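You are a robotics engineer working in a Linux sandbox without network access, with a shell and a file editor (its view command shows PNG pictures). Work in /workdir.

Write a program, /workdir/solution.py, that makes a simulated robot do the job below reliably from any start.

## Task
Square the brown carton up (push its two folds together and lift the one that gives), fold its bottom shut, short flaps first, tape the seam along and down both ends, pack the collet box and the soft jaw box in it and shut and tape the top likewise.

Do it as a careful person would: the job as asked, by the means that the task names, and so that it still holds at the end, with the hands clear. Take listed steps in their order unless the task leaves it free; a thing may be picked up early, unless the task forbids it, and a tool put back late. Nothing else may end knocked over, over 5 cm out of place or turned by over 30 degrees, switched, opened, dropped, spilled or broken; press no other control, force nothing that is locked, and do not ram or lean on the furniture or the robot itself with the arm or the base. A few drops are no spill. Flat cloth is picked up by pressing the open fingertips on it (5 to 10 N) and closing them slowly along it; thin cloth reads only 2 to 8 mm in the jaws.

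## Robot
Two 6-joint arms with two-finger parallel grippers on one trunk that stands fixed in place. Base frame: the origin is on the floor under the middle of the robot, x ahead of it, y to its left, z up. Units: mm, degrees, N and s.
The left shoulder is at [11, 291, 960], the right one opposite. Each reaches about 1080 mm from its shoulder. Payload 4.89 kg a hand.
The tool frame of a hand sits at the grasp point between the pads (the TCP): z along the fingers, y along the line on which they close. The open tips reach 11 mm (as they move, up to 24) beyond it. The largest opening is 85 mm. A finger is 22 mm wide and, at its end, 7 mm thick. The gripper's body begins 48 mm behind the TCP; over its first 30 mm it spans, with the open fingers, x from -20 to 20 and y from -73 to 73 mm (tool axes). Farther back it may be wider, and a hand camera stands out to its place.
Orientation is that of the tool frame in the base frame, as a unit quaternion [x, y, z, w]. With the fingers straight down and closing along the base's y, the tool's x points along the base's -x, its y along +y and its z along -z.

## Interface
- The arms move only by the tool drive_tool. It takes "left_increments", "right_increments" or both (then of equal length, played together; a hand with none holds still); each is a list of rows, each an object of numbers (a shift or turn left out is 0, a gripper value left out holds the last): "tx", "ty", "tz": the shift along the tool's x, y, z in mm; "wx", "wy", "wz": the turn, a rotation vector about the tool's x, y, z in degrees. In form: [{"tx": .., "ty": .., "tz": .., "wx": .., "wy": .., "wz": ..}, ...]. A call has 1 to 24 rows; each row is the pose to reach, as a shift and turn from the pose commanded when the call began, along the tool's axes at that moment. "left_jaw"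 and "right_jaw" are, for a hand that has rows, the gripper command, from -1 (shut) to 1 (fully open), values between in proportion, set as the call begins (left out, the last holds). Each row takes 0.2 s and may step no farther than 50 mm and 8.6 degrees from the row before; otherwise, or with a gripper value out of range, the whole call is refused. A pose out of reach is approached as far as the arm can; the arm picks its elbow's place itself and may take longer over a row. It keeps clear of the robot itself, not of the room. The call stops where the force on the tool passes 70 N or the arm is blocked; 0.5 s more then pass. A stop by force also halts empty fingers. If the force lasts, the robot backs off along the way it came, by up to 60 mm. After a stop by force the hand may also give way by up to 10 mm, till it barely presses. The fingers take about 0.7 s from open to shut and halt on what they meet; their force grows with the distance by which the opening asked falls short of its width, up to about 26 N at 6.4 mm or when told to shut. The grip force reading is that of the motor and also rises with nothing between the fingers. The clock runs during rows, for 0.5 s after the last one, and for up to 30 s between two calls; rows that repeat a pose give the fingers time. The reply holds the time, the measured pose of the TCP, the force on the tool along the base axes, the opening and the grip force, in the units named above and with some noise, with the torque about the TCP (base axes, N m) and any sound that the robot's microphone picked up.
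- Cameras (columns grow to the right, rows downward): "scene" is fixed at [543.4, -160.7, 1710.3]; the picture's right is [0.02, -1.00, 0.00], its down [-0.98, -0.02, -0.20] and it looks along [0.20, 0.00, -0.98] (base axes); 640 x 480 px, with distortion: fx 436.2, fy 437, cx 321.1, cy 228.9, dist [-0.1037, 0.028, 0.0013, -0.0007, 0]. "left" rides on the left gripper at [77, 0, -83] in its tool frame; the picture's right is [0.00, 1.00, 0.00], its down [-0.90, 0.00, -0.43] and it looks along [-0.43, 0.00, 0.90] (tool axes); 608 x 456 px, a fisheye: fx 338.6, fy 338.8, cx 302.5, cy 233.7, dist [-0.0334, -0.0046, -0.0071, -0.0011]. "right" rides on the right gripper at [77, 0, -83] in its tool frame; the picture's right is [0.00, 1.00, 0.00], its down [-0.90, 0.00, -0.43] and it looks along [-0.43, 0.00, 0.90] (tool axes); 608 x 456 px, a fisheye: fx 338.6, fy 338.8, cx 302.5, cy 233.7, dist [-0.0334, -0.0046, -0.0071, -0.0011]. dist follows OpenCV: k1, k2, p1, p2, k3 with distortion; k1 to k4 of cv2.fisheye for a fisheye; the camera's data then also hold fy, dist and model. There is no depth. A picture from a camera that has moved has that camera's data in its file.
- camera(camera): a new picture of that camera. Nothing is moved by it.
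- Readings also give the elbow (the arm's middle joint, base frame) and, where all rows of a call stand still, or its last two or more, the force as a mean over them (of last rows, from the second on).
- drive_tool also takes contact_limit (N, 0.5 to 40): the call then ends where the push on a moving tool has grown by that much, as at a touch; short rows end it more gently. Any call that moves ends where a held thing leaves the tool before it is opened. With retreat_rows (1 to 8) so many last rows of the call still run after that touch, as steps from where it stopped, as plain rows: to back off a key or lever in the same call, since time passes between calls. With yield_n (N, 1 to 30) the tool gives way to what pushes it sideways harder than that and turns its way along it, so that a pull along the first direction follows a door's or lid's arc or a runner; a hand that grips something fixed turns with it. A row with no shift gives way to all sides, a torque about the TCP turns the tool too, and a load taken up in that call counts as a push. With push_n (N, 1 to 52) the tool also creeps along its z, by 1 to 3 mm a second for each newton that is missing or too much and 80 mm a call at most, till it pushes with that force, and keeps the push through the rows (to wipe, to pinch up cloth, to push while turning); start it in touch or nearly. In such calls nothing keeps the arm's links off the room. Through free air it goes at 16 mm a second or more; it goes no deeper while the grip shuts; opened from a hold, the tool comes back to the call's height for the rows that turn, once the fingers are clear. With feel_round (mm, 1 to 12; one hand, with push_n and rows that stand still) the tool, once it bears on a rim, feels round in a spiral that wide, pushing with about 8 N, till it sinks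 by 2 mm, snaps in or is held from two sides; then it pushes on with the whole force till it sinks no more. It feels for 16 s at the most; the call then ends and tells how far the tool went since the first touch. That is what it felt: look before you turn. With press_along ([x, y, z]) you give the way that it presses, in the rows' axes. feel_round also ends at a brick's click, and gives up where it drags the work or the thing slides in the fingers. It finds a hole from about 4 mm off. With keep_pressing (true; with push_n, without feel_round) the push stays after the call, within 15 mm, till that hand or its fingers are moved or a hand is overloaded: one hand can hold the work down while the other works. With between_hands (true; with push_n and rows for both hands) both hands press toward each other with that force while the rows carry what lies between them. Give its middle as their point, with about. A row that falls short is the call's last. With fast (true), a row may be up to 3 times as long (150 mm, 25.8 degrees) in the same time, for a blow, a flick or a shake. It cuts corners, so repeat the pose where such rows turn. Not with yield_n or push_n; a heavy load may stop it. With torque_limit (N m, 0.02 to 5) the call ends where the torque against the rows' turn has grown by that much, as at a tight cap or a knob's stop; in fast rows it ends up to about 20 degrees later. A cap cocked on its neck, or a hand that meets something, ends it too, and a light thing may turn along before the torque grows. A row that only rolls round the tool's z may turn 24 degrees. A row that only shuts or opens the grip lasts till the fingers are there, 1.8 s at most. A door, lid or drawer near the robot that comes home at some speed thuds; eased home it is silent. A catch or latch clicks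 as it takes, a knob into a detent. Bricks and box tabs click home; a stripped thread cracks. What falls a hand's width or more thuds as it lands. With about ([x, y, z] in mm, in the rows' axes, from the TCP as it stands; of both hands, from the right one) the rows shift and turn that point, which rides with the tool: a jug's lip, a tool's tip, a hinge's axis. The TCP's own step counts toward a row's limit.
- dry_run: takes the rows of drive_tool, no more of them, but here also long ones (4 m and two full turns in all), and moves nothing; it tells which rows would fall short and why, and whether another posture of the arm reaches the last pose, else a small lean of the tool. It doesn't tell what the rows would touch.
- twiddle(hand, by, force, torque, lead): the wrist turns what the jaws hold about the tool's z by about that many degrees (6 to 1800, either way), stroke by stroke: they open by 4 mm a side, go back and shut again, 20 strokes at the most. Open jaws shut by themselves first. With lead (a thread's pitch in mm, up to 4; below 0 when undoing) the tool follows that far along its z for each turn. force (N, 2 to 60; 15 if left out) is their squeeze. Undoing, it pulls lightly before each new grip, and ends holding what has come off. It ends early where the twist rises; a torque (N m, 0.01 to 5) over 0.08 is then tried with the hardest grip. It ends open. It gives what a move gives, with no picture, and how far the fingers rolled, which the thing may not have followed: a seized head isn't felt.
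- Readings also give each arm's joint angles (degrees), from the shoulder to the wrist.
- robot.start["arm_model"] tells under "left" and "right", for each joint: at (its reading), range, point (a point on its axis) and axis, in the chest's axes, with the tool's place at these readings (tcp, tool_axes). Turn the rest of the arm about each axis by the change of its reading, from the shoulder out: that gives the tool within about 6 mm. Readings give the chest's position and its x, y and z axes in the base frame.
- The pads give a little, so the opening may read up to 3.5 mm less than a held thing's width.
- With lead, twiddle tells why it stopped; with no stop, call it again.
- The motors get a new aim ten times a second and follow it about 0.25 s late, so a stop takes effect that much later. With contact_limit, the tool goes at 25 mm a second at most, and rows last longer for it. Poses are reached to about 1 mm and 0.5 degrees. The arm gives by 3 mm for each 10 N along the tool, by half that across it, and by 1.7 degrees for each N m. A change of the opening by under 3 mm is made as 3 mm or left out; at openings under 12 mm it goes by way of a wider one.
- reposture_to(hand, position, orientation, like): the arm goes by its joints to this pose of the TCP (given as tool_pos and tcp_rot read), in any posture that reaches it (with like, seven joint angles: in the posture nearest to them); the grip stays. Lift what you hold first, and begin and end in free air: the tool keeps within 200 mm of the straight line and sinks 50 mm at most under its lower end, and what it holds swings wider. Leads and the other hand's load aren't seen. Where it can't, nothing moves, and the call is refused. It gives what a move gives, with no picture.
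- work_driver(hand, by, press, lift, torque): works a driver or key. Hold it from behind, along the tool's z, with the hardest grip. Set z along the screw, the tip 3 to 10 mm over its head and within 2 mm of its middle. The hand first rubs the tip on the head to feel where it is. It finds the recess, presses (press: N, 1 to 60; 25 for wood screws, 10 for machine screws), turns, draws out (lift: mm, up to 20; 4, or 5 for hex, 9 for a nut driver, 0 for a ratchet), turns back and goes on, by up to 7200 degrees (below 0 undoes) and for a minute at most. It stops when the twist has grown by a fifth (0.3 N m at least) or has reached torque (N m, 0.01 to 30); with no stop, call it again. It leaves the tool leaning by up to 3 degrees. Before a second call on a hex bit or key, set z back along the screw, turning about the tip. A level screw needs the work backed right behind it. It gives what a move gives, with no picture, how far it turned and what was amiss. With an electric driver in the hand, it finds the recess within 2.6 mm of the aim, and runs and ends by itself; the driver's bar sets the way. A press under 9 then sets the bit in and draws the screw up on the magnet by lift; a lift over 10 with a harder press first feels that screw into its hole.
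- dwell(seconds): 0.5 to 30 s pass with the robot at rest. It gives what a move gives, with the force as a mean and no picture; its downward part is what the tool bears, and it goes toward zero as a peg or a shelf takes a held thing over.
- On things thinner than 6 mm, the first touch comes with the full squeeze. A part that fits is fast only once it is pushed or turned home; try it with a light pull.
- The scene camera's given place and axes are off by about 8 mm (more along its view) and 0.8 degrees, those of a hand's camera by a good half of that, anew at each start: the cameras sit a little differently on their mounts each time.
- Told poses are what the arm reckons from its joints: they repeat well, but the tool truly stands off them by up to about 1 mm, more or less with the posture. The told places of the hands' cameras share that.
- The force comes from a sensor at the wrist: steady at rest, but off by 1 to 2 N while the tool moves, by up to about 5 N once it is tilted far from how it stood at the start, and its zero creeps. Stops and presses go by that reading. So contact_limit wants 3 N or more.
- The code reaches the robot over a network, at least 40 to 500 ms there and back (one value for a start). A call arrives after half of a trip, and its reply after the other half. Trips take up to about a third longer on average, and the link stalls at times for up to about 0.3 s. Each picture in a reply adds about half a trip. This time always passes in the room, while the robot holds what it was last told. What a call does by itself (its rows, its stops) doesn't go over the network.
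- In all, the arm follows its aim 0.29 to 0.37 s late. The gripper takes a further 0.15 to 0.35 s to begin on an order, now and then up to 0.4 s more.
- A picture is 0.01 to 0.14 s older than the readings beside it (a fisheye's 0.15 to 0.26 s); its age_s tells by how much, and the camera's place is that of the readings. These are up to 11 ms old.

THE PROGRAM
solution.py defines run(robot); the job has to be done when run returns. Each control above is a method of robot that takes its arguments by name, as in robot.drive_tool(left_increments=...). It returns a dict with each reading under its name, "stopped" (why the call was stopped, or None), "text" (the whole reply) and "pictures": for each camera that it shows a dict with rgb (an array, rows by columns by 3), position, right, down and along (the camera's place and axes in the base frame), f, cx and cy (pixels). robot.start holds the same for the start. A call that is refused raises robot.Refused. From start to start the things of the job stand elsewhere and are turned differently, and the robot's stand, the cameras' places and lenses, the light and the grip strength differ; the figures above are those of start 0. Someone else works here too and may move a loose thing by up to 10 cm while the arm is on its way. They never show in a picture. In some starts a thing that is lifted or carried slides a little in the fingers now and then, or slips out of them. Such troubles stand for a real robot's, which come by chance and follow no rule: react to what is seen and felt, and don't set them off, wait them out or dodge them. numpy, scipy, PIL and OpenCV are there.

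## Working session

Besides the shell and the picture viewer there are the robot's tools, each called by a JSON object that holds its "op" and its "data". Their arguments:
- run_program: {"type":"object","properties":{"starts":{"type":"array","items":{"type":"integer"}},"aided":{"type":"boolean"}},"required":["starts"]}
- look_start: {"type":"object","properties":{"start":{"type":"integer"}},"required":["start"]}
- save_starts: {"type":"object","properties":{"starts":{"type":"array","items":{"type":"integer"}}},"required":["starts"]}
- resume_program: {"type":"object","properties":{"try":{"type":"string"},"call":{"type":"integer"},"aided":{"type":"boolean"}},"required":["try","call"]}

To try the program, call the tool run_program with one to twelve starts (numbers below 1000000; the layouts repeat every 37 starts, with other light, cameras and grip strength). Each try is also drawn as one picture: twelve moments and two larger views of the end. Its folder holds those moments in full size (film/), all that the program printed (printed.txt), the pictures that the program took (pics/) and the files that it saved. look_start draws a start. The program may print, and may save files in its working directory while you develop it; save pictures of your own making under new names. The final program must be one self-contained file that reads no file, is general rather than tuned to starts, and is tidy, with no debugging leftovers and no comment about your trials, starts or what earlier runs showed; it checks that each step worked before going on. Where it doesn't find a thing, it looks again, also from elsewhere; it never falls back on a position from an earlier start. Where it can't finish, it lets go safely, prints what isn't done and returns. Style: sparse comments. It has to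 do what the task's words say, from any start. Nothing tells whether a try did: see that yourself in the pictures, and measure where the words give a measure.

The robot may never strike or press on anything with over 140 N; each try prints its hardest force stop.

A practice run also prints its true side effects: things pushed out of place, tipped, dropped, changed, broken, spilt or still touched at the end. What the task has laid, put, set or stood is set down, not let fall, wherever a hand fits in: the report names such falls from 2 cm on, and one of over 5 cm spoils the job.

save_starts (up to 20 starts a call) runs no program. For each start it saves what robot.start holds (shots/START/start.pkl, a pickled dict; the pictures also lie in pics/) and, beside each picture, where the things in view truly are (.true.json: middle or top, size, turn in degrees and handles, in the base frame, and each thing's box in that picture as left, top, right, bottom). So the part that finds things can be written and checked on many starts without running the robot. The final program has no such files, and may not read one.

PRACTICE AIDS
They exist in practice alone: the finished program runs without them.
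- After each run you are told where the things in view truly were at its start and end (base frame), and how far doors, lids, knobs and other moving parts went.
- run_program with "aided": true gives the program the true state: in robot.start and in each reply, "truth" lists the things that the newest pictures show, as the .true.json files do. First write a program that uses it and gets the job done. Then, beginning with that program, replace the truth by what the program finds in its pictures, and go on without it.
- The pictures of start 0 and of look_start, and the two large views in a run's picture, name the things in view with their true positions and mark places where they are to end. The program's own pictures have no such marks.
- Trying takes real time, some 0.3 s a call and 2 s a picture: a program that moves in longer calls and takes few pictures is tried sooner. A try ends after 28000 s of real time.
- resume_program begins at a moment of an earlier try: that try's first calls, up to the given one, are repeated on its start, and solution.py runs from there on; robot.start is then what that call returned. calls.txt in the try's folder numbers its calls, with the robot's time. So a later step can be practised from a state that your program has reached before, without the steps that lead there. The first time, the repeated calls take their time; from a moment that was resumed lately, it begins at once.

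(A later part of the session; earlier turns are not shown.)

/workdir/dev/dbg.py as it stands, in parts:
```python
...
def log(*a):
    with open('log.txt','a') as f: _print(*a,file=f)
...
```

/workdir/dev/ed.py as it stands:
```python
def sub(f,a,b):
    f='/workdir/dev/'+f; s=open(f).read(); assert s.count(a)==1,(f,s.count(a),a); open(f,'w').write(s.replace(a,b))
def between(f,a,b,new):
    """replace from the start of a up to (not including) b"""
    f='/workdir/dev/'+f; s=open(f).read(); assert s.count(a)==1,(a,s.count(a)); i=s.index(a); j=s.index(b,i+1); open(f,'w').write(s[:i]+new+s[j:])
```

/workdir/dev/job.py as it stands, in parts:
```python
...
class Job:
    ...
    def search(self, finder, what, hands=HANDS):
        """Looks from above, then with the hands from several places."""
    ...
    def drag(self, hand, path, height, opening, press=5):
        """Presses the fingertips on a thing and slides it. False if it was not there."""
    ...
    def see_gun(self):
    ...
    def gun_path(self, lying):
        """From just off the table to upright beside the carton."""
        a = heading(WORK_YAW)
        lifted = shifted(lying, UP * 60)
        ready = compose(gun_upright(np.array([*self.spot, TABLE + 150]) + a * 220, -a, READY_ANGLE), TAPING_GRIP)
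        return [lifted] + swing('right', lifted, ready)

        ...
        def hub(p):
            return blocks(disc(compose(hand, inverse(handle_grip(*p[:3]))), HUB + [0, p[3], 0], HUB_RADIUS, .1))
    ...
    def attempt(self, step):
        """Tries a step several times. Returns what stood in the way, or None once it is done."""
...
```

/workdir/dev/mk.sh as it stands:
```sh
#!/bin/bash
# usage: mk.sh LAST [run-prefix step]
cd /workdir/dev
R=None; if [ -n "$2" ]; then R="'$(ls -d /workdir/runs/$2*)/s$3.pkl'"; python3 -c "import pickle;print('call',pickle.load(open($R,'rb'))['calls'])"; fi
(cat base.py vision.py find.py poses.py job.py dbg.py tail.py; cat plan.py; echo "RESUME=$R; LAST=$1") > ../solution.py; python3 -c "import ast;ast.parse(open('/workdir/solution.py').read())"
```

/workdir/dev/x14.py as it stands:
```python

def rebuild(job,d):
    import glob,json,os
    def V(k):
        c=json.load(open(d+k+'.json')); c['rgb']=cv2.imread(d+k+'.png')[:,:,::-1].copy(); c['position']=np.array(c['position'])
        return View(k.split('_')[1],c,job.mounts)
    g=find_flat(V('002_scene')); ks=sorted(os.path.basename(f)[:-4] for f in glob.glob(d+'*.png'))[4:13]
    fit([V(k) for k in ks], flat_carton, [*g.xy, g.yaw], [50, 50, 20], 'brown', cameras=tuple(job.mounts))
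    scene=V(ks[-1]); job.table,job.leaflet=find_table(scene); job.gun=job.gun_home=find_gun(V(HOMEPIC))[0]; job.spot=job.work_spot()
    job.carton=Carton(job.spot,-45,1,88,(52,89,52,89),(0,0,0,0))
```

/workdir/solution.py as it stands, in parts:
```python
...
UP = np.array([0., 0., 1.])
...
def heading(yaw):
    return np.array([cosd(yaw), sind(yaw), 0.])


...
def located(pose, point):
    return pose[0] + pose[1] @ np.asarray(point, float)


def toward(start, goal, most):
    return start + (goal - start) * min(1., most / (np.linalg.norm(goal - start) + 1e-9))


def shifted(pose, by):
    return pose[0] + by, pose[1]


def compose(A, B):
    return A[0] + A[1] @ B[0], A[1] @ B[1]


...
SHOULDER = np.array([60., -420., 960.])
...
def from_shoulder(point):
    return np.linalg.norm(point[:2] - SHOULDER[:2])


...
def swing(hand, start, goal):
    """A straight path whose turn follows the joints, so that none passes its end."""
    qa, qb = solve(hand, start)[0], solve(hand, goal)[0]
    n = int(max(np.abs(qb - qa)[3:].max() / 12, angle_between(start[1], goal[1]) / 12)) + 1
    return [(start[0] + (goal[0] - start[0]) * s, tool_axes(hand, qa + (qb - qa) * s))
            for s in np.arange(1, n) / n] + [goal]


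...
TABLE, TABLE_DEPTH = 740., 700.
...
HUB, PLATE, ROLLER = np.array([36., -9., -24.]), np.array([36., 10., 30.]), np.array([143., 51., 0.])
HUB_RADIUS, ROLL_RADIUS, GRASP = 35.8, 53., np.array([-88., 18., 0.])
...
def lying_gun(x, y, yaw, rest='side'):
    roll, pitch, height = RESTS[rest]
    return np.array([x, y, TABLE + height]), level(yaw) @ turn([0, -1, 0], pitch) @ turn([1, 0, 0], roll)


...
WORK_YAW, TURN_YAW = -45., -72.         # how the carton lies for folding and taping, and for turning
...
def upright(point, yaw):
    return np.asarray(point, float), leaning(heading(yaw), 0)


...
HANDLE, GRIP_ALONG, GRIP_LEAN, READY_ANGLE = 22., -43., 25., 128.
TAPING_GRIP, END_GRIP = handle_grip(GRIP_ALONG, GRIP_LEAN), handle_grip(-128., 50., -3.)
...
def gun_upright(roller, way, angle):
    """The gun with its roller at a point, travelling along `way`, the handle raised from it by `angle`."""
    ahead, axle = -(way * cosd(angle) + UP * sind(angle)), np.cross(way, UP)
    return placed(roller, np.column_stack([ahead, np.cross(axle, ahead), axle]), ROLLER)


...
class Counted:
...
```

{"op": "run_program", "data": {"starts": [338,347,330,344,137,203,237,103], "aided": true}}

```text
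start 338: the program ran to its end; ended at 1138 s after 415 calls; force stops 0; side effects: none; picture: runs/071_start338/film.png
truly, at the start (base frame, mm): brown carton middle [702.0, -193.0, 742.0], turned -31.0 degrees; collet box middle [549.0, 81.0, 758.0], turned -102.0 degrees; brown carton inside top [678.0, -231.0, 813.0], turned -31.0 degrees; soft jaw box middle [719.0, 53.0, 760.0], turned -139.0 degrees; brown carton left bottom flap middle [633.0, -247.0, 748.0], turned to 0.0 degrees (shut 90.0, open 0.0); brown carton front bottom flap middle [657.0, -267.0, 742.0], turned to 0.0 degrees (shut 90.0, open 0.0); brown carton left wall middle [676.0, -177.0, 748.0], turned to 2.0 degrees (shut 90.0, open 0.0); brown carton back bottom flap middle [776.0, -339.0, 751.0], turned to 0.0 degrees (shut 90.0, open 0.0); brown carton left top flap middle [719.0, -107.0, 748.0], turned to 0.0 degrees (shut 90.0, open 0.0); brown carton back wall middle [821.0, -266.0, 751.0], turned to 178.0 degrees (shut 90.0, open 0.0); brown carton front top flap middle [747.0, -119.0, 742.0], turned to 0.0 degrees (shut 90.0, open 0.0); leaflet middle [994.0, 138.0, 873.0], turned -47.0 degrees
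truly, at the end (base frame, mm): brown carton middle [647.0, -89.0, 861.0], turned -38.0 degrees; collet box middle [419.0, 22.0, 758.0], turned 45.0 degrees; brown carton inside top [692.0, -33.0, 906.0], turned -38.0 degrees; soft jaw box middle [651.0, 232.0, 760.0], turned 45.0 degrees
truly, parts that move: brown carton left bottom flap turns from 90 (shut) to 0 (open) degrees: 0 at the start, 0 to 149.7 on the way, 89.7 at the end; brown carton front bottom flap turns from 90 (shut) to 0 (open) degrees: 0 at the start, 0 to 88.3 on the way, 51.2 at the end; brown carton left wall turns from 90 (shut) to 0 (open) degrees: 2 at the start, 2 to 135 on the way, 88 at the end; brown carton back bottom flap turns from 90 (shut) to 0 (open) degrees: 0 at the start, 0 to 87.4 on the way, 50.7 at the end; brown carton left top flap turns from 90 (shut) to 0 (open) degrees: 0 at the start, 0 to 0 on the way, 0 at the end; brown carton back wall turns from 90 (shut) to 0 (open) degrees: 178 at the start, 45 to 178 on the way, 92 at the end; brown carton front top flap turns from 90 (shut) to 0 (open) degrees: 0 at the start, -0.5 to 0.4 on the way, -0.5 at the end; brown carton back top flap turns from 90 (shut) to 0 (open) degrees: 0 at the start, -0.1 to 1.8 on the way, 1.8 at the end
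8 drops recovered None
all done

start 347: the program ran to its end; ended at 946 s after 379 calls; force stops 0; side effects: none; picture: runs/071_start347/film.png
truly, at the start (base frame, mm): brown carton middle [660.0, -93.0, 742.0], turned -53.0 degrees; collet box middle [747.0, 137.0, 758.0], turned -161.0 degrees; brown carton inside top [624.0, -119.0, 813.0], turned -53.0 degrees; soft jaw box middle [617.0, 224.0, 760.0], turned 106.0 degrees; brown carton back bottom flap middle [674.0, -257.0, 751.0], turned to 0.0 degrees (shut 90.0, open 0.0); brown carton front bottom flap middle [591.0, -144.0, 742.0], turned to 0.0 degrees (shut 90.0, open 0.0); brown carton left bottom flap middle [576.0, -118.0, 748.0], turned to 0.0 degrees (shut 90.0, open 0.0); brown carton back wall middle [744.0, -205.0, 751.0], turned to 178.0 degrees (shut 90.0, open 0.0); brown carton left wall middle [642.0, -69.0, 748.0], turned to 2.0 degrees (shut 90.0, open 0.0); leaflet middle [1023.0, 167.0, 873.0], turned -42.0 degrees; brown carton left top flap middle [709.0, -20.0, 748.0], turned to 0.0 degrees (shut 90.0, open 0.0); brown carton back top flap middle [813.0, -154.0, 751.0], turned to 0.0 degrees (shut 90.0, open 0.0); brown carton front top flap middle [730.0, -41.0, 742.0], turned to 0.0 degrees (shut 90.0, open 0.0)
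truly, at the end (base frame, mm): brown carton middle [641.0, -102.0, 861.0], turned -39.0 degrees; collet box middle [714.0, 316.0, 758.0], turned -135.0 degrees; brown carton inside top [687.0, -47.0, 906.0], turned -39.0 degrees; soft jaw box middle [617.0, 224.0, 760.0], turned 106.0 degrees
truly, parts that move: brown carton back bottom flap turns from 90 (shut) to 0 (open) degrees: 0 at the start, 0 to 87 on the way, 50.3 at the end; brown carton front bottom flap turns from 90 (shut) to 0 (open) degrees: 0 at the start, 0 to 88.9 on the way, 51.6 at the end; brown carton left bottom flap turns from 90 (shut) to 0 (open) degrees: 0 at the start, 0 to 156 on the way, 93.5 at the end; brown carton back wall turns from 90 (shut) to 0 (open) degrees: 178 at the start, 45 to 178 on the way, 91 at the end; brown carton left wall turns from 90 (shut) to 0 (open) degrees: 2 at the start, 2 to 135 on the way, 89 at the end; brown carton left top flap turns from 90 (shut) to 0 (open) degrees: 0 at the start, 0 to 0 on the way, -0 at the end; brown carton back top flap turns from 90 (shut) to 0 (open) degrees: 0 at the start, -0.5 to 0.3 on the way, -0.5 at the end; brown carton front top flap turns from 90 (shut) to 0 (open) degrees: 0 at the start, 0 to 1.8 on the way, 1.8 at the end
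8 drops recovered None
all done

start 330: the program ran to its end; ended at 952 s after 369 calls; force stops 0; side effects: none; picture: runs/071_start330/film.png
truly, at the start (base frame, mm): collet box middle [620.0, -30.0, 758.0], turned 3.0 degrees; brown carton inside top [797.0, -145.0, 813.0], turned -57.0 degrees; soft jaw box middle [716.0, 56.0, 760.0], turned 103.0 degrees; brown carton front bottom flap middle [762.0, -167.0, 742.0], turned to 0.0 degrees (shut 90.0, open 0.0); brown carton left bottom flap middle [749.0, -140.0, 748.0], turned to 0.0 degrees (shut 90.0, open 0.0); brown carton back bottom flap middle [837.0, -285.0, 751.0], turned to 0.0 degrees (shut 90.0, open 0.0); brown carton left wall middle [818.0, -95.0, 748.0], turned to 2.0 degrees (shut 90.0, open 0.0)
truly, at the end (base frame, mm): brown carton middle [639.0, -104.0, 861.0], turned -38.0 degrees; collet box middle [716.0, 338.0, 758.0], turned -135.0 degrees; brown carton inside top [683.0, -47.0, 906.0], turned -38.0 degrees; soft jaw box middle [651.0, 231.0, 760.0], turned -135.0 degrees
truly, parts that move: brown carton front bottom flap turns from 90 (shut) to 0 (open) degrees: 0 at the start, 0 to 89.6 on the way, 52 at the end; brown carton left bottom flap turns from 90 (shut) to 0 (open) degrees: 0 at the start, 0 to 149.3 on the way, 89.4 at the end; brown carton back bottom flap turns from 90 (shut) to 0 (open) degrees: 0 at the start, 0 to 86.9 on the way, 50.2 at the end; brown carton left wall turns from 90 (shut) to 0 (open) degrees: 2 at the start, 2 to 135 on the way, 87.9 at the end; brown carton left top flap turns from 90 (shut) to 0 (open) degrees: 0 at the start, 0 to 0 on the way, 0 at the end; brown carton front top flap turns from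 90 (shut) to 0 (open) degrees: 0 at the start, 0 to 1.7 on the way, 1.7 at the end; brown carton back wall turns from 90 (shut) to 0 (open) degrees: 178 at the start, 45 to 178 on the way, 92.1 at the end; brown carton back top flap turns from 90 (shut) to 0 (open) degrees: 0 at the start, -0.3 to 0.3 on the way, -0.3 at the end
8 drops recovered None
all done

start 344: the program ran to its end; ended at 973 s after 368 calls; force stops 0; side effects: none; picture: runs/071_start344/film.png
truly, at the start (base frame, mm): brown carton middle [753.0, -25.0, 742.0], turned -45.0 degrees; collet box middle [544.0, 38.0, 758.0], turned -22.0 degrees; brown carton inside top [722.0, -56.0, 813.0], turned -45.0 degrees; soft jaw box middle [642.0, 238.0, 760.0], turned 148.0 degrees; brown carton left bottom flap middle [673.0, -62.0, 748.0], turned to 0.0 degrees (shut 90.0, open 0.0); brown carton front bottom flap middle [692.0, -86.0, 742.0], turned to 0.0 degrees (shut 90.0, open 0.0); brown carton back bottom flap middle [791.0, -185.0, 751.0], turned to 0.0 degrees (shut 90.0, open 0.0); brown carton left wall middle [732.0, -3.0, 748.0], turned to 2.0 degrees (shut 90.0, open 0.0); brown carton back wall middle [852.0, -124.0, 751.0], turned to 178.0 degrees (shut 90.0, open 0.0); brown carton left top flap middle [790.0, 55.0, 748.0], turned to 0.0 degrees (shut 90.0, open 0.0); brown carton front top flap middle [814.0, 36.0, 742.0], turned to 0.0 degrees (shut 90.0, open 0.0)
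truly, at the end (base frame, mm): brown carton middle [654.0, -87.0, 861.0], turned -38.0 degrees; collet box middle [548.0, 320.0, 758.0], turned 45.0 degrees; brown carton inside top [698.0, -31.0, 906.0], turned -38.0 degrees; soft jaw box middle [642.0, 238.0, 760.0], turned 148.0 degrees
truly, parts that move: brown carton left bottom flap turns from 90 (shut) to 0 (open) degrees: 0 at the start, 0 to 150.5 on the way, 90.2 at the end; brown carton front bottom flap turns from 90 (shut) to 0 (open) degrees: 0 at the start, 0 to 88.9 on the way, 51.6 at the end; brown carton back bottom flap turns from 90 (shut) to 0 (open) degrees: 0 at the start, 0 to 89.3 on the way, 51.9 at the end; brown carton left wall turns from 90 (shut) to 0 (open) degrees: 2 at the start, 2 to 135 on the way, 87.9 at the end; brown carton back wall turns from 90 (shut) to 0 (open) degrees: 178 at the start, 45 to 178 on the way, 92.1 at the end; brown carton left top flap turns from 90 (shut) to 0 (open) degrees: 0 at the start, 0 to 0 on the way, 0 at the end; brown carton front top flap turns from 90 (shut) to 0 (open) degrees: 0 at the start, 0 to 1.1 on the way, 0 at the end; brown carton back top flap turns from 90 (shut) to 0 (open) degrees: 0 at the start, -0.1 to 1.5 on the way, 1.5 at the end
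8 drops recovered None
all done

start 137: the program ran to its end; ended at 992 s after 380 calls; force stops 0; side effects: none; picture: runs/071_start137/film.png
truly, at the start (base frame, mm): brown carton middle [718.0, -202.0, 742.0], turned -45.0 degrees; collet box middle [470.0, -45.0, 758.0], turned 3.0 degrees; brown carton inside top [686.0, -233.0, 813.0], turned -45.0 degrees; soft jaw box middle [636.0, 85.0, 760.0], turned 75.0 degrees; brown carton back bottom flap middle [756.0, -362.0, 751.0], turned to 0.0 degrees (shut 90.0, open 0.0); brown carton front bottom flap middle [657.0, -263.0, 742.0], turned to 0.0 degrees (shut 90.0, open 0.0); brown carton left bottom flap middle [638.0, -239.0, 748.0], turned to 0.0 degrees (shut 90.0, open 0.0); brown carton back wall middle [817.0, -300.0, 751.0], turned to 178.0 degrees (shut 90.0, open 0.0); brown carton left wall middle [696.0, -180.0, 748.0], turned to 2.0 degrees (shut 90.0, open 0.0); brown carton back top flap middle [878.0, -239.0, 751.0], turned to 0.0 degrees (shut 90.0, open 0.0); brown carton left top flap middle [755.0, -122.0, 748.0], turned to 0.0 degrees (shut 90.0, open 0.0); brown carton front top flap middle [779.0, -140.0, 742.0], turned to 0.0 degrees (shut 90.0, open 0.0)
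truly, at the end (base frame, mm): brown carton middle [574.0, -159.0, 861.0], turned -39.0 degrees; collet box middle [534.0, 180.0, 758.0], turned -135.0 degrees; brown carton inside top [619.0, -104.0, 906.0], turned -39.0 degrees; soft jaw box middle [663.0, 160.0, 760.0], turned -135.0 degrees; brown carton front bottom flap middle [592.0, -137.0, 934.0], turned to 52.0 degrees (shut 90.0, open 0.0)
truly, parts that move: brown carton back bottom flap turns from 90 (shut) to 0 (open) degrees: 0 at the start, 0 to 88.6 on the way, 51.4 at the end; brown carton front bottom flap turns from 90 (shut) to 0 (open) degrees: 0 at the start, 0 to 89.7 on the way, 52 at the end; brown carton left bottom flap turns from 90 (shut) to 0 (open) degrees: 0 at the start, 0 to 149.4 on the way, 89.5 at the end; brown carton back wall turns from 90 (shut) to 0 (open) degrees: 178 at the start, 45 to 178 on the way, 92 at the end; brown carton left wall turns from 90 (shut) to 0 (open) degrees: 2 at the start, 2 to 135 on the way, 88 at the end; brown carton back top flap turns from 90 (shut) to 0 (open) degrees: 0 at the start, -0.1 to 1.7 on the way, 1.7 at the end; brown carton left top flap turns from 90 (shut) to 0 (open) degrees: 0 at the start, 0 to 0 on the way, 0 at the end; brown carton front top flap turns from 90 (shut) to 0 (open) degrees: 0 at the start, -0.4 to 0.5 on the way, -0.4 at the end
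8 drops recovered None
all done

start 203: the program ran to its end; ended at 1207 s after 474 calls; force stops 0; side effects: none; picture: runs/071_start203/film.png
truly, at the start (base frame, mm): brown carton middle [782.0, -153.0, 742.0], turned -67.0 degrees; collet box middle [547.0, -38.0, 758.0], turned -147.0 degrees; brown carton inside top [740.0, -170.0, 813.0], turned -67.0 degrees; soft jaw box middle [540.0, 91.0, 760.0], turned 36.0 degrees; brown carton back bottom flap middle [756.0, -315.0, 751.0], turned to 0.0 degrees (shut 90.0, open 0.0); brown carton front bottom flap middle [702.0, -186.0, 742.0], turned to 0.0 degrees (shut 90.0, open 0.0); brown carton left bottom flap middle [694.0, -157.0, 748.0], turned to 0.0 degrees (shut 90.0, open 0.0); brown carton right bottom flap middle [771.0, -342.0, 744.0], turned to -0.0 degrees (shut 90.0, open 0.0); brown carton back wall middle [836.0, -282.0, 751.0], turned to 178.0 degrees (shut 90.0, open 0.0); brown carton left wall middle [770.0, -125.0, 748.0], turned to 2.0 degrees (shut 90.0, open 0.0); brown carton right wall middle [847.0, -310.0, 744.0], turned to 2.0 degrees (shut 90.0, open 0.0); brown carton back top flap middle [915.0, -249.0, 751.0], turned to 0.0 degrees (shut 90.0, open 0.0); brown carton left top flap middle [846.0, -93.0, 748.0], turned to 0.0 degrees (shut 90.0, open 0.0); brown carton front top flap middle [861.0, -120.0, 742.0], turned to 0.0 degrees (shut 90.0, open 0.0); brown carton right top flap middle [923.0, -278.0, 744.0], turned to -0.0 degrees (shut 90.0, open 0.0)
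truly, at the end (base frame, mm): brown carton middle [581.0, -159.0, 861.0], turned -37.0 degrees; collet box middle [667.0, 251.0, 758.0], turned 45.0 degrees; brown carton inside top [625.0, -102.0, 906.0], turned -37.0 degrees; soft jaw box middle [565.0, 166.0, 760.0], turned -135.0 degrees; brown carton front bottom flap middle [598.0, -137.0, 934.0], turned to 51.2 degrees (shut 90.0, open 0.0)
truly, parts that move: brown carton back bottom flap turns from 90 (shut) to 0 (open) degrees: 0 at the start, 0 to 88.4 on the way, 51.2 at the end; brown carton front bottom flap turns from 90 (shut) to 0 (open) degrees: 0 at the start, 0 to 88.3 on the way, 51.2 at the end; brown carton left bottom flap turns from 90 (shut) to 0 (open) degrees: 0 at the start, 0 to 150.7 on the way, 90.1 at the end; brown carton right bottom flap turns from 90 (shut) to 0 (open) degrees: -0 at the start, -0 to 148 on the way, 88.6 at the end; brown carton back wall turns from 90 (shut) to 0 (open) degrees: 178 at the start, 45 to 178 on the way, 92 at the end; brown carton left wall turns from 90 (shut) to 0 (open) degrees: 2 at the start, 2 to 135 on the way, 88 at the end; brown carton right wall turns from 90 (shut) to 0 (open) degrees: 2 at the start, 2 to 135 on the way, 88 at the end; brown carton back top flap turns from 90 (shut) to 0 (open) degrees: 0 at the start, 0 to 2 on the way, 2 at the end
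8 drops recovered None
all done

start 237: the program ran to its end; ended at 839 s after 335 calls; force stops 0; side effects: none; picture: runs/071_start237/film.png
truly, at the start (base frame, mm): brown carton middle [727.0, 47.0, 742.0], turned -62.0 degrees; collet box middle [502.0, 76.0, 758.0], turned -19.0 degrees; brown carton inside top [688.0, 26.0, 813.0], turned -62.0 degrees; soft jaw box middle [647.0, 238.0, 760.0], turned 76.0 degrees; brown carton back bottom flap middle [718.0, -117.0, 751.0], turned to 0.0 degrees (shut 90.0, open 0.0); brown carton back wall middle [794.0, -76.0, 751.0], turned to 178.0 degrees (shut 90.0, open 0.0); red tape gun middle [975.0, -245.0, 769.0], turned 74.0 degrees; brown carton back top flap middle [870.0, -36.0, 751.0], turned to 0.0 degrees (shut 90.0, open 0.0); brown carton front bottom flap middle [651.0, 6.0, 742.0], turned to 0.0 degrees (shut 90.0, open 0.0); brown carton left bottom flap middle [641.0, 34.0, 748.0], turned to 0.0 degrees (shut 90.0, open 0.0); brown carton left wall middle [713.0, 73.0, 748.0], turned to 2.0 degrees (shut 90.0, open 0.0); brown carton left top flap middle [786.0, 112.0, 748.0], turned to 0.0 degrees (shut 90.0, open 0.0); brown carton front top flap middle [803.0, 88.0, 742.0], turned to 0.0 degrees (shut 90.0, open 0.0)
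truly, at the end (base frame, mm): brown carton middle [611.0, -72.0, 861.0], turned -38.0 degrees; collet box middle [516.0, 346.0, 758.0], turned 45.0 degrees; brown carton inside top [655.0, -16.0, 906.0], turned -38.0 degrees; soft jaw box middle [624.0, 261.0, 760.0], turned -135.0 degrees
truly, parts that move: brown carton back bottom flap turns from 90 (shut) to 0 (open) degrees: 0 at the start, 0 to 87.2 on the way, 50.5 at the end; brown carton back wall turns from 90 (shut) to 0 (open) degrees: 178 at the start, 45 to 178 on the way, 91.8 at the end; brown carton back top flap turns from 90 (shut) to 0 (open) degrees: 0 at the start, -0.4 to 0.2 on the way, -0.4 at the end; brown carton front bottom flap turns from 90 (shut) to 0 (open) degrees: 0 at the start, 0 to 88.2 on the way, 51.2 at the end; brown carton left bottom flap turns from 90 (shut) to 0 (open) degrees: 0 at the start, 0 to 148.2 on the way, 88.8 at the end; brown carton left wall turns from 90 (shut) to 0 (open) degrees: 2 at the start, 2 to 135 on the way, 88.2 at the end; brown carton left top flap turns from 90 (shut) to 0 (open) degrees: 0 at the start, 0 to 0 on the way, 0 at the end; brown carton front top flap turns from 90 (shut) to 0 (open) degrees: 0 at the start, 0 to 1.4 on the way, 1.4 at the end
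8 drops recovered None
all done

start 103: the program ran to its end; ended at 932 s after 339 calls; force stops 0; side effects: none; picture: runs/071_start103/film.png
truly, at the start (base frame, mm): brown carton middle [709.0, -82.0, 742.0], turned -26.0 degrees; collet box middle [575.0, 49.0, 758.0], turned 111.0 degrees; brown carton inside top [689.0, -122.0, 813.0], turned -26.0 degrees; soft jaw box middle [568.0, 212.0, 760.0], turned -10.0 degrees; brown carton left top flap middle [718.0, 5.0, 748.0], turned to 0.0 degrees (shut 90.0, open 0.0); brown carton back bottom flap middle [797.0, -221.0, 751.0], turned to 0.0 degrees (shut 90.0, open 0.0); brown carton front top flap middle [747.0, -4.0, 742.0], turned to 0.0 degrees (shut 90.0, open 0.0); brown carton front bottom flap middle [671.0, -159.0, 742.0], turned to 0.0 degrees (shut 90.0, open 0.0); brown carton left bottom flap middle [646.0, -143.0, 748.0], turned to 0.0 degrees (shut 90.0, open 0.0); brown carton left wall middle [682.0, -69.0, 748.0], turned to 2.0 degrees (shut 90.0, open 0.0); brown carton back wall middle [835.0, -143.0, 751.0], turned to 178.0 degrees (shut 90.0, open 0.0); brown carton back top flap middle [873.0, -66.0, 751.0], turned to 0.0 degrees (shut 90.0, open 0.0); leaflet middle [1081.0, 126.0, 873.0], turned -48.0 degrees
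truly, at the end (base frame, mm): brown carton middle [654.0, -83.0, 861.0], turned -39.0 degrees; collet box middle [739.0, 235.0, 758.0], turned -135.0 degrees; brown carton inside top [699.0, -27.0, 906.0], turned -39.0 degrees; soft jaw box middle [612.0, 257.0, 760.0], turned 45.0 degrees
truly, parts that move: brown carton left top flap turns from 90 (shut) to 0 (open) degrees: 0 at the start, 0 to 0 on the way, 0 at the end; brown carton back bottom flap turns from 90 (shut) to 0 (open) degrees: 0 at the start, 0 to 88.9 on the way, 51.7 at the end; brown carton front top flap turns from 90 (shut) to 0 (open) degrees: 0 at the start, -0.4 to 0.7 on the way, -0.1 at the end; brown carton front bottom flap turns from 90 (shut) to 0 (open) degrees: 0 at the start, 0 to 90.2 on the way, 52.5 at the end; brown carton left bottom flap turns from 90 (shut) to 0 (open) degrees: 0 at the start, 0 to 148 on the way, 88.8 at the end; brown carton left wall turns from 90 (shut) to 0 (open) degrees: 2 at the start, 2 to 135 on the way, 88.2 at the end; brown carton back wall turns from 90 (shut) to 0 (open) degrees: 178 at the start, 45 to 178 on the way, 91.8 at the end; brown carton back top flap turns from 90 (shut) to 0 (open) degrees: 0 at the start, -0.1 to 2.1 on the way, 1.8 at the end
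8 drops recovered None
all done
```

```bash
cd /workdir; cat > tmp/d6.py <<'E'
import glob,re,sys
rows=[]
for d in sorted(glob.glob(f'runs/{sys.argv[1]}_*')):
    cur=None
    for l in open(d+'/log.txt'):
        if l.startswith('DROP'):
            p=l.split(); cur=dict(s=d[-3:],var=p[1],f=float(p[2]),kind=p[3],n=0,seq='',t0=float(p[4][1:])); rows.append(cur)
        elif cur and l.startswith('LANDED'): cur['land']=l[7:].strip().replace('u,v ','')
        elif cur and l.startswith('gun'):
            m=re.search(r"'([a-z ]+)'\)",l); cur['seq']+={'side':'s','wrong side':'W','roll and tail':'T','roll and roller':'N','roller and tail':'R'}[m.group(1)] if m else '?'
        elif cur and l.startswith('TROUBLE'): cur['seq']+='!'
for r in sorted(rows,key=lambda r:(r['var'],r['f'])): print(r['s'],r['var'],r['f'],r['kind'][0],r.get('land'),r['seq'])
E
python3 tmp/d6.py 071
```

```text
103 0 0.16 f side [411.  10.] yaw 51 reach 936 inside 149 sss
103 0 0.18 f side [395.  13.] yaw 39 reach 929 inside 153 s
237 0 0.21 f side [418.  52.] yaw 77 reach 946 inside 231 ss
237 0 0.22 f side [421.  56.] yaw 114 reach 951 inside 236 ss
237 0 0.24 f side [422.  71.] yaw 119 reach 964 inside 250 ss
103 0 0.26 f side [362.  30.] yaw 39 reach 923 inside 169 s
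338 0 0.27 f side [517. -28.] yaw 90 reach 976 inside 202 ss
344 0 0.33 f side [432. 100.] yaw 85 reach 1021 inside 237 ss
137 0 0.34 f side [508.  64.] yaw 98 reach 961 inside 244 ss
237 0 0.34 f side [439.  91.] yaw 110 reach 990 inside 253 sss
203 0 0.35 f side [468. 118.] yaw 126 reach 979 inside 74 sss
330 0 0.35 N side [497.  31.] yaw 57 reach 1005 inside 155 sss
347 0 0.37 f side [501. 112.] yaw 123 reach 1069 inside 165 ssss
137 0 0.39 f side [471.  72.] yaw 126 reach 940 inside 251 ss
203 0 0.41 f side [445. 126.] yaw 131 reach 970 inside 97 ssss
347 0 0.46 f side [490.  71.] yaw 82 reach 1030 inside 176 ss
330 0 0.47 f side [509.  87.] yaw 122 reach 1055 inside 142 ss
137 0 0.49 f roll and tail [516. -35.] yaw 85 reach 900 inside 144 Tsss
347 0 0.56 f roll and roller [296.  -9.] yaw 168 reach 849 inside 171 Nsss
344 0 0.62 f roll and tail [403. -19.] yaw 127 reach 909 inside 117 Tssss
203 0 0.65 f roll and tail [412. -16.] yaw 127 reach 843 inside 120 Tsss
344 0 0.66 f roll and tail [387. -12.] yaw 134 reach 905 inside 125 Tss
330 0 0.68 N side [423. 171.] yaw 151 reach 1069 inside 227 ss
103 0 0.69 f roll and roller [278. -12.] yaw 136 reach 841 inside 128 Nss
330 0 0.72 f roll and roller [291. -10.] yaw 135 reach 845 inside 171 Nss
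203 0 0.78 f roll and tail [403.  -3.] yaw 141 reach 846 inside 133 Tss
137 0 0.81 f roll and tail [410.  -4.] yaw 141 reach 843 inside 175 Tss
338 0 0.84 f roll and tail [343. -12.] yaw 142 reach 874 inside 219 Tss
338 0 0.87 f roll and tail [414.  -4.] yaw 142 reach 924 inside 227 Tss
347 0 0.9 f roll and tail [398.  -6.] yaw 135 reach 912 inside 174 Tss
338 0 0.94 f roll and tail [396.  -4.] yaw 143 reach 913 inside 227 Tss
344 0 0.94 f roll and tail [409.  -4.] yaw 141 reach 925 inside 133 Tss
344 1 0.17 f side [328.  37.] yaw 91 reach 909 inside 173 ss
103 1 0.18 f side [357.  27.] yaw 45 reach 918 inside 167 s
330 1 0.18 f side [348.  38.] yaw 70 reach 917 inside 218 ss
344 1 0.26 f side [378.  41.] yaw 77 reach 941 inside 177 ss
237 1 0.31 f side [372.  51.] yaw 116 reach 919 inside 231 ss
330 1 0.33 f side [383.  40.] yaw 56 reach 939 inside 219 ss
137 1 0.35 f side [385.  70.] yaw 83 reach 881 inside 249 ss
330 1 0.36 f side [361.  26.] yaw 30 reach 915 inside 206 ss
347 1 0.36 f side [333.  24.] yaw 59 reach 897 inside 204 ss
330 1 0.43 f side [371.  35.] yaw 70 reach 929 inside 215 ss
237 1 0.44 f side [367.  64.] yaw 121 reach 927 inside 243 ss
237 1 0.45 f side [379.  55.] yaw 121 reach 926 inside 235 ss
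347 1 0.5 f side [413.  54.] yaw 99 reach 969 inside 234 ss
338 1 0.53 f side [391.  68.] yaw 109 reach 967 inside 299 ss
338 1 0.55 f side [396.  56.] yaw 106 reach 960 inside 286 ss
103 1 0.59 f roll and tail [372. -18.] yaw 131 reach 890 inside 121 Tss
203 1 0.59 f roll and tail [386. -20.] yaw 136 reach 822 inside 115 Tss
137 1 0.62 f roller and tail [389. -45.] yaw 107 reach 799 inside 134 RTss
103 1 0.64 f roll and tail [390. -58.] yaw 115 reach 871 inside 81 Tss
338 1 0.67 N side [366.  77.] yaw 70 reach 959 inside 307 ss
344 1 0.7 f roll and tail [404. -50.] yaw 123 reach 886 inside 87 Tss
347 1 0.73 f roll and tail [402. -38.] yaw 127 reach 890 inside 142 Tss
203 1 0.78 f roll and tail [413. -27.] yaw 130 reach 836 inside 109 ?Tss
103 1 0.81 f roll and tail [408. -23.] yaw 133 reach 910 inside 117 Tss
137 1 0.87 f roll and tail [400. -19.] yaw 133 reach 826 inside 161 Tss
137 1 0.88 N side [429.  33.] yaw 41 reach 883 inside 212 s
203 1 0.88 f roll and tail [396. -15.] yaw 134 reach 832 inside 120 Tss
347 1 0.88 f roll and roller [284.  -8.] yaw 137 reach 844 inside 172 Nssss
338 1 0.9 f roll and roller [281.  -5.] yaw 136 reach 845 inside 226 Nssss
344 1 0.9 f roll and tail [407. -16.] yaw 132 reach 914 inside 120 Tss
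203 1 0.91 f roll and tail [402.  -9.] yaw 133 reach 841 inside 127 Tssss
237 1 0.92 f roll and roller [286.  -5.] yaw 136 reach 825 inside 175 Nss
```

```bash
cd /workdir/dev; python3 - <<'E'
exec(open('/workdir/dev/ed.py').read())
between('job.py','    def gun_path(self, lying):','    def see_grip','''    def gun_path(self, lying):
        """From just off the table to beside the carton, and there upright."""
        a = heading(WORK_YAW)
        lifted = shifted(lying, UP * 60)
        ready = compose(gun_upright(np.array([*self.spot, TABLE + 100]) + a * 220, -a, READY_ANGLE), TAPING_GRIP)
        beside = np.array([*ready[0][:2], lifted[0][2]]), lifted[1]
        return [lifted, beside] + swing('right', beside, ready)

''')
E
cat > x15.py <<'E'
HOMEPIC='164_right'
def run(robot):
    robot=Counted(robot,0); job=Job(robot); rebuild(job,'/workdir/runs/069_start347/pics/'); arms=job.arms
    job.see_gun()
    for part in (36,24,'root','roller','tail'):
        pose=lying_gun(*job.gun); hub=located(pose, HUB * [1, 1, 0])
        start={'root':located(pose, GRASP + [40, 0, 0]) + UP * 15,'tail':located(pose, GRASP + [-45, 0, 0]) + UP * 15,'roller':located(pose, ROLLER) + UP * 24}.get(part)
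        if start is None: start=toward(hub, SHOULDER * [1, 1, 0] + UP * hub[2], part) + UP * 24
        before=job.gun
        try: r=job.drag('right', [(*start[:2], 0), (*toward(start[:2], SHOULDER[:2], 35), 0)], start[2], 0, 11)
        except Trouble as e: r=str(e)
        job.see_gun(); log('PART',part,round(from_shoulder(start)),r,job.gun-before)
    print(job.attempt(job.tape), job.attempt(job.finish))
E
./mk.sh 11; cat x14.py x15.py >> ../solution.py
```

```text
(no output)
```

{"op": "resume_program", "data": {"try": "069_start347", "call": 143, "aided": true}}

```text
start 347: the program ran to its end; ended at 663 s after 137 calls; force stops 0; side effects: none; picture: runs/072_start347/film.png
truly, at the start (base frame, mm): brown carton middle [660.0, -93.0, 742.0], turned -53.0 degrees; collet box middle [747.0, 137.0, 758.0], turned -161.0 degrees; brown carton inside top [624.0, -119.0, 813.0], turned -53.0 degrees; soft jaw box middle [617.0, 224.0, 760.0], turned 106.0 degrees; brown carton back bottom flap middle [674.0, -257.0, 751.0], turned to 0.0 degrees (shut 90.0, open 0.0); brown carton front bottom flap middle [591.0, -144.0, 742.0], turned to 0.0 degrees (shut 90.0, open 0.0); brown carton left bottom flap middle [576.0, -118.0, 748.0], turned to 0.0 degrees (shut 90.0, open 0.0); brown carton back wall middle [744.0, -205.0, 751.0], turned to 178.0 degrees (shut 90.0, open 0.0); brown carton left wall middle [642.0, -69.0, 748.0], turned to 2.0 degrees (shut 90.0, open 0.0); leaflet middle [1023.0, 167.0, 873.0], turned -42.0 degrees; brown carton left top flap middle [709.0, -20.0, 748.0], turned to 0.0 degrees (shut 90.0, open 0.0); brown carton back top flap middle [813.0, -154.0, 751.0], turned to 0.0 degrees (shut 90.0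, open 0.0); brown carton front top flap middle [730.0, -41.0, 742.0], turned to 0.0 degrees (shut 90.0, open 0.0)
truly, at the end (base frame, mm): brown carton middle [641.0, -98.0, 861.0], turned -36.0 degrees; collet box middle [713.0, 317.0, 758.0], turned -136.0 degrees; brown carton inside top [683.0, -40.0, 906.0], turned -36.0 degrees; soft jaw box middle [617.0, 224.0, 760.0], turned 106.0 degrees
truly, parts that move: brown carton back bottom flap turns from 90 (shut) to 0 (open) degrees: 0 at the start, 0 to 90.4 on the way, 90.3 at the end; brown carton front bottom flap turns from 90 (shut) to 0 (open) degrees: 0 at the start, 0 to 90.4 on the way, 90.3 at the end; brown carton left bottom flap turns from 90 (shut) to 0 (open) degrees: 0 at the start, 0 to 90.5 on the way, 90 at the end; brown carton back wall turns from 90 (shut) to 0 (open) degrees: 178 at the start, 92.1 to 178 on the way, 92.2 at the end; brown carton left wall turns from 90 (shut) to 0 (open) degrees: 2 at the start, 2 to 87.9 on the way, 87.8 at the end; brown carton left top flap turns from 90 (shut) to 0 (open) degrees: 0 at the start, 0 to 0 on the way, 0 at the end; brown carton back top flap turns from 90 (shut) to 0 (open) degrees: 0 at the start, -0.3 to 0.6 on the way, 0.2 at the end; brown carton front top flap turns from 90 (shut) to 0 (open) degrees: 0 at the start, 0 to 1.5 on the way, 0.7 at the end
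None None
```

```bash
cd /workdir; cut -c1-170 runs/072_start347/log.txt | head -60
```

```text
gun t328 n3 (array([1119.8, -259.2,  100.6]), 'side') [1122.0, -259.0, 769.0] 101.0 
  dragged True off 1.0 4 z [ 0.6  0.1 -0.8] t339 L [0.1 0.1 0.1] R [0.6 2.9 6.5] bbf=50 fbf=52 lw=88 rbf=92 c=[634, -98, 861] y=-39 t=90
gun t344 n10 (array([1094.4, -262.4,  100.6]), 'side') [1096.0, -262.0, 769.0] 101.0 
PART 36 1026 True [-25.4  -3.2  -0.1]
  dragged True off 0.8 4 z [ 0.6 -0.  -0.8] t355 L [-0.1 -0.1 -0.4] R [-0.1  4.3  9.5] bbf=50 fbf=52 lw=88 rbf=92 c=[634, -98, 861] y=-39 t=90
gun t360 n17 (array([1070.9, -265.9,  100.7]), 'side') [1072.0, -266.0, 769.0] 101.0 
PART 24 1013 True [-23.5  -3.5   0.2]
  dragged True off 1.8 4 z [ 0.8 -0.  -0.6] t371 L [-0.3  0.3 -1. ] R [ 0.5  4.6 13.1] bbf=50 fbf=52 lw=88 rbf=92 c=[634, -98, 861] y=-39 t=90
gun t376 n24 (array([1040.6, -267.6,   96.3]), 'side') [1042.0, -267.0, 769.0] 96.0 
PART root 1043 True [-30.2  -1.6  -4.5]
  dragged True off 3.0 4 z [ 0.7  0.4 -0.6] t386 L [-0.1 -0.2  0. ] R [-2.1  1.7  0.8] bbf=50 fbf=52 lw=88 rbf=92 c=[634, -98, 861] y=-39 t=90
gun t392 n31 (array([1040.3, -265.9,  105.9]), 'side') [1041.0, -266.0, 769.0] 106.0 
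PART roller 1059 True [-0.3  1.6  9.6]
  dragged True off -6.9 4 z [ 0.6 -0.  -0.8] t403 L [ 0.4 -0.4 -0.1] R [ 0.8  2.5 10.9] bbf=50 fbf=52 lw=88 rbf=92 c=[634, -98, 861] y=-39 t=90
gun t408 n38 (array([1035.7, -254.8,   92.2]), 'side') [1037.0, -255.0, 769.0] 92.0 
PART tail 1034 True [ -4.6  11.1 -13.7]
gun t412 n41 (array([1036.2, -254.7,   92.1]), 'side') [1037.0, -255.0, 769.0] 92.0 
  dragged True off 1.0 18 z [ 0.6  0.1 -0.8] t424 L [-0.1 -0.1 -0.5] R [-2.2  1.8  9.6] bbf=50 fbf=52 lw=88 rbf=92 c=[634, -98, 861] y=-39 t=90
gun t430 n48 (array([ 987.2, -294. ,   38.8]), 'side') [988.0, -295.0, 769.0] 39.0 
grip t454 n56 [-41.   24.8   0.8   1.5] 34 {'yaw': 135.0, 'tilt': 90} 
carton t457 n59 1 [681.  -43.  -38.7  88.7  50.7  89.   50.1  89. ] 108 0.11 | true [681. -43.] bbf=50 fbf=52 lw=88 rbf=92 c=[634, -98, 861] y=-39 t=90
grip t465 n64 [-41.1  25.    0.9   1.3] 32 {'yaw': 135.0, 'tilt': 90} 
  [135 -46 135] [135.3   0.7 -45.3] w21.9                                t470 L [1.  0.5 8.6] R [-0.5  1.3 -3.7] bbf=88 lw=88 rbf=92 c=[634, -97, 861] y=-39 t=90
grip t470 n66 [-41.3  24.8   0.9   1.1] 35 {'yaw': 141.0, 'tilt': 90} 
  [102 -46 135] [115.4  -0.5 -44.2] w21.9                            rip t472 L [-3.1  0.2  7.6] R [-0.4  0.5  0.2] bbf=84 fbf=84 lw=88 rbf=92 c=[634, -96, 861] y=-38 t=9
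  [111.9 -46.  135. ] [115.2  -0.3 -49.3] w21.9                           rip  t474 L [-5.   0.7 13. ] R [3.7 0.4 0.6] lw=88 rbf=92 c=[634, -97, 861] y=-38 t=90
  [110.7 -46.  135. ] [115.   -0.2 -50. ] w21.9                          rip   t475 L [-5.6  0.9 13.2] R [ 6.3 -0.1  0.9] lw=88 rbf=92 c=[634, -96, 861] y=-38 t=90
  [110.7 -12.  135. ] [114.8   0.3 -16.4] w21.9                      rip   rip t476 L [-5.3  0.7 13. ] R [ 4.6 -0.9 -0.5] lw=88 rbf=92 c=[634, -96, 861] y=-38 t=90
  [45  7 66] [48.9  0.5 11.7] w21.9            rip   rip  rip, rip t486 L [-3.7  0.8 12.2] R [-0.3 -0.4  8.1] lw=88 rbf=92 c=[634, -96, 861] y=-38 t=90
  STOP t 487.2 stopped in row 3 (left hand): the held thing left the tool; the comman
grip t492 n76 [-40.9  25.4   1.1  -0. ] 36 {'yaw': -37.0, 'tilt': 91} 
  [45  7 66] [48.7  1.  12.4] w21.9         rip   rip  rip, rip    t494 L [-2.8  1.7 11.1] R [-0.5  0.6 10.2] lw=88 rbf=92 c=[634, -96, 861] y=-38 t=90
  [-96.6   7.   45. ] [-92.4  -0.2  11.6] w21.9  rip    rip, rip, rip, rip rip t501 L [-3.   2.6 11.1] R [-0.  -0.1  7.1] lw=88 rbf=92 c=[634, -96, 861] y=-38 t=90
  [-124.6   -7.    24. ] [-124.6   -0.8   -8.4] w21.9 rip    rip, rip, rip, rip rip  t505 L [-3.2  2.8 11.7] R [-1.4  0.3 -0.1] lw=88 rbf=92 c=[634, -96, 861] y=-38 t=90
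grip t505 n81 [-41.   25.    1.1  -0.5] 35 {'yaw': -39.0, 'tilt': 90} 
  [-102   -7   24] [-116.1   -1.3   -8.3] w21.9    rip, rip, rip, rip rip  rip t507 L [-0.4  3.8  1.1] R [ 0.2  0.3 -1.1] lw=88 rbf=92 c=[639, -98, 861] y=-37 t=90
  [-112.6   -7.    24. ] [-114.3   -0.2   -7.9] w21.9   rip, rip, rip, rip rip  rip  t508 L [-2.8  3.5 13. ] R [-2.2  0.7 -1.2] lw=88 rbf=92 c=[639, -98, 861] y=-37 t=90
  [-111.4   -7.    24. ] [-113.8    0.3   -7.8] w21.9  rip, rip, rip, rip rip  rip   t509 L [-2.2  3.4 13. ] R [-4.6  0.3 -1.1] lw=88 rbf=92 c=[639, -98, 861] y=-37 t=90
  [-123.1  -22.    24. ] [-123.2    0.7  -21.5] w21.9 rip, rip, rip, rip rip  rip    t511 L [-2.3  3.2 13.1] R [ 0.3  0.5 -0.2] lw=88 rbf=92 c=[639, -98, 861] y=-37 t=90
  [-102  -22   24] [-114.     0.6  -22.2] w21.9  rip, rip, rip rip  rip    rip t513 L [-0.2  3.4  0.5] R [0.  0.1 0. ] lw=88 rbf=92 c=[641, -99, 861] y=-36 t=90
  [-110.5  -22.    24. ] [-112.8    0.8  -22.2] w21.9 rip, rip, rip rip  rip    rip  t514 L [ 0.3  3.3 12.8] R [-5.9  0.5  0.9] lw=88 rbf=92 c=[641, -99, 861] y=-36 t=90
  [-110.5  -49.    31. ] [-112.9    0.2  -49.2] w21.9  rip, rip rip  rip    rip  rip t516 L [ 0.6  3.4 12.8] R [-5.6 -0.8  1.5] lw=88 rbf=92 c=[641, -99, 861] y=-36 t=90
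  MSG t 518.6 heard snap
  [-114.5  -45.    56. ] [-116.3    0.5  -45.1] w21.9  snap t519 L [ 0.3  3.6 13. ] R [-3.1 -0.4  0.3] lw=88 rbf=92 c=[641, -99, 861] y=-36 t=90
  STOP t 523.3 stopped in row 18 (right hand): the held thing left the tool; the comm
  MSG t 523.3 heard thud
carton t534 n99 1 [684.6 -41.1 -36.3  88.1  87.   90.   87.3  90. ] 175 0.05 | true [685. -42.] lw=88 rbf=92 c=[641, -98, 861] y=-36 t=90
taped  [36.2 35.8 34.7 34.  32.9 29.7 29.9 30.5] 
taped  [35.5 36.3 35.2 34.5 32.7 24.8 25.1 25.4] 
gun t542 n102 (array([ 978.1, -440.9,  162. ]), 'wrong side') [978.0, -442.0, 767.0] 161.0 
  dragged True off 2.5 41 z [ 0.1  0.6 -0.8] t562 L [ 0.4  0.5 -0.8] R [ 0.8 -3.9 13.5] lw=88 rbf=92 c=[641, -98, 861] y=-36 t=90
gun t569 n110 (array([ 975.1, -304.8,   31.6]), 'wrong side') [977.0, -304.0, 767.0] 32.0 
  hanging 21.9 46 t592 L [ 0.1 -0.  -0.1] R [-0.3 -0.7 -0.6] lw=88 rbf=92 c=[641, -98, 861] y=-36 t=90
  trailed [0. 0. 0.] t608 L [0.1 0.5 0.3] R [-2.2 -4.7 22.3] lw=88 rbf=92 c=[641, -98, 861] y=-36 t=90
gun t625 n125 (array([1011.6, -283. ,   22.4]), 'side') [1013.0, -284.0, 769.0] 23.0 
gun t657 n136 (array([1069.7, -281.3,   38.1]), 'side') [1071.0, -282.0, 769.0] 38.0 
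```

```bash
cd /workdir; python3 - <<'E'
import glob,re,collections
n=0; passes=0
for d in sorted(glob.glob('runs/0[4-7]*_*/log.txt')):
    L=open(d).read().split('\n')
    passes+=sum('heard snap' in l for l in L)
    for i,l in enumerate(L):
        if 'thud' in l:
            prev=[p for p in L[:i] if not p.startswith(('  STOP','  MSG'))][-1]
            t=float(re.search(r't (\d+\.?\d*)',l).group(1)); m=re.search(r' t(\d+)',prev)
            stop=L[i-1][:60] if 'STOP' in L[i-1] else ''
            if not prev.startswith('gun') : print(d[5:17],t,m and round(t-int(m.group(1))),'|',re.sub(r'\s+',' ',prev)[:60],'|',stop[8:])
            else: n+=1
print(n,'right after gun look;',passes,'passes')
E
```

```text
043_start103 602.6 8 |  pinched t595 L [-14.1 1.2 0.3] R [14.5 -1.4 -0.2] c=[696, - |  601.2 stopped in row 24 (right hand): the held thin
045_start203 556.7 4 |  [220. 45. 128.] [220.6 3.7 42.5] w22.0 snap t553 L [1. 0. 1 |  556.7 stopped in row 17 (right hand): the held thin
048_start204 582.9 17 | grip t566 n220 [-39.4 25.6 0.8 0.5] 36 0.0 {'yaw': 136.0, 't | 
051_start228 716.2 3 |  took 48.0 t713 L [-0.3 -0.8 -3. ] R [ 0.3 0.1 -1.2] btf=-26 |  716.2 stopped in row 14 (left hand): the held thing
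058_start222 652.4 13 |  took 48.0 t639 L [-1.4 0.5 -2.5] R [ 0.4 -0.8 -1. ] ftf=-22 | 
058_start222 698.5 10 |  took 54.8 t689 L [-1.2 0.8 -3.7] R [ 0.7 -0.4 -0.9] btf=-26 | 
059_start222 651.7 14 |  took 48.0 t638 L [-1.5 0.3 -2.3] R [ 1. -0.8 -1. ] ftf=-23  | 
059_start222 694.4 6 |  retook 53.5 t688 L [-1.6 0.7 1.2] R [ 0.9 -0.5 -0.6] btf=-2 | 
072_start347 523.3 4 |  [-114.5 -45. 56. ] [-116.3 0.5 -45.1] w21.9 snap t519 L [ 0 |  523.3 stopped in row 18 (right hand): the held thin
2 right after gun look; 87 passes
```

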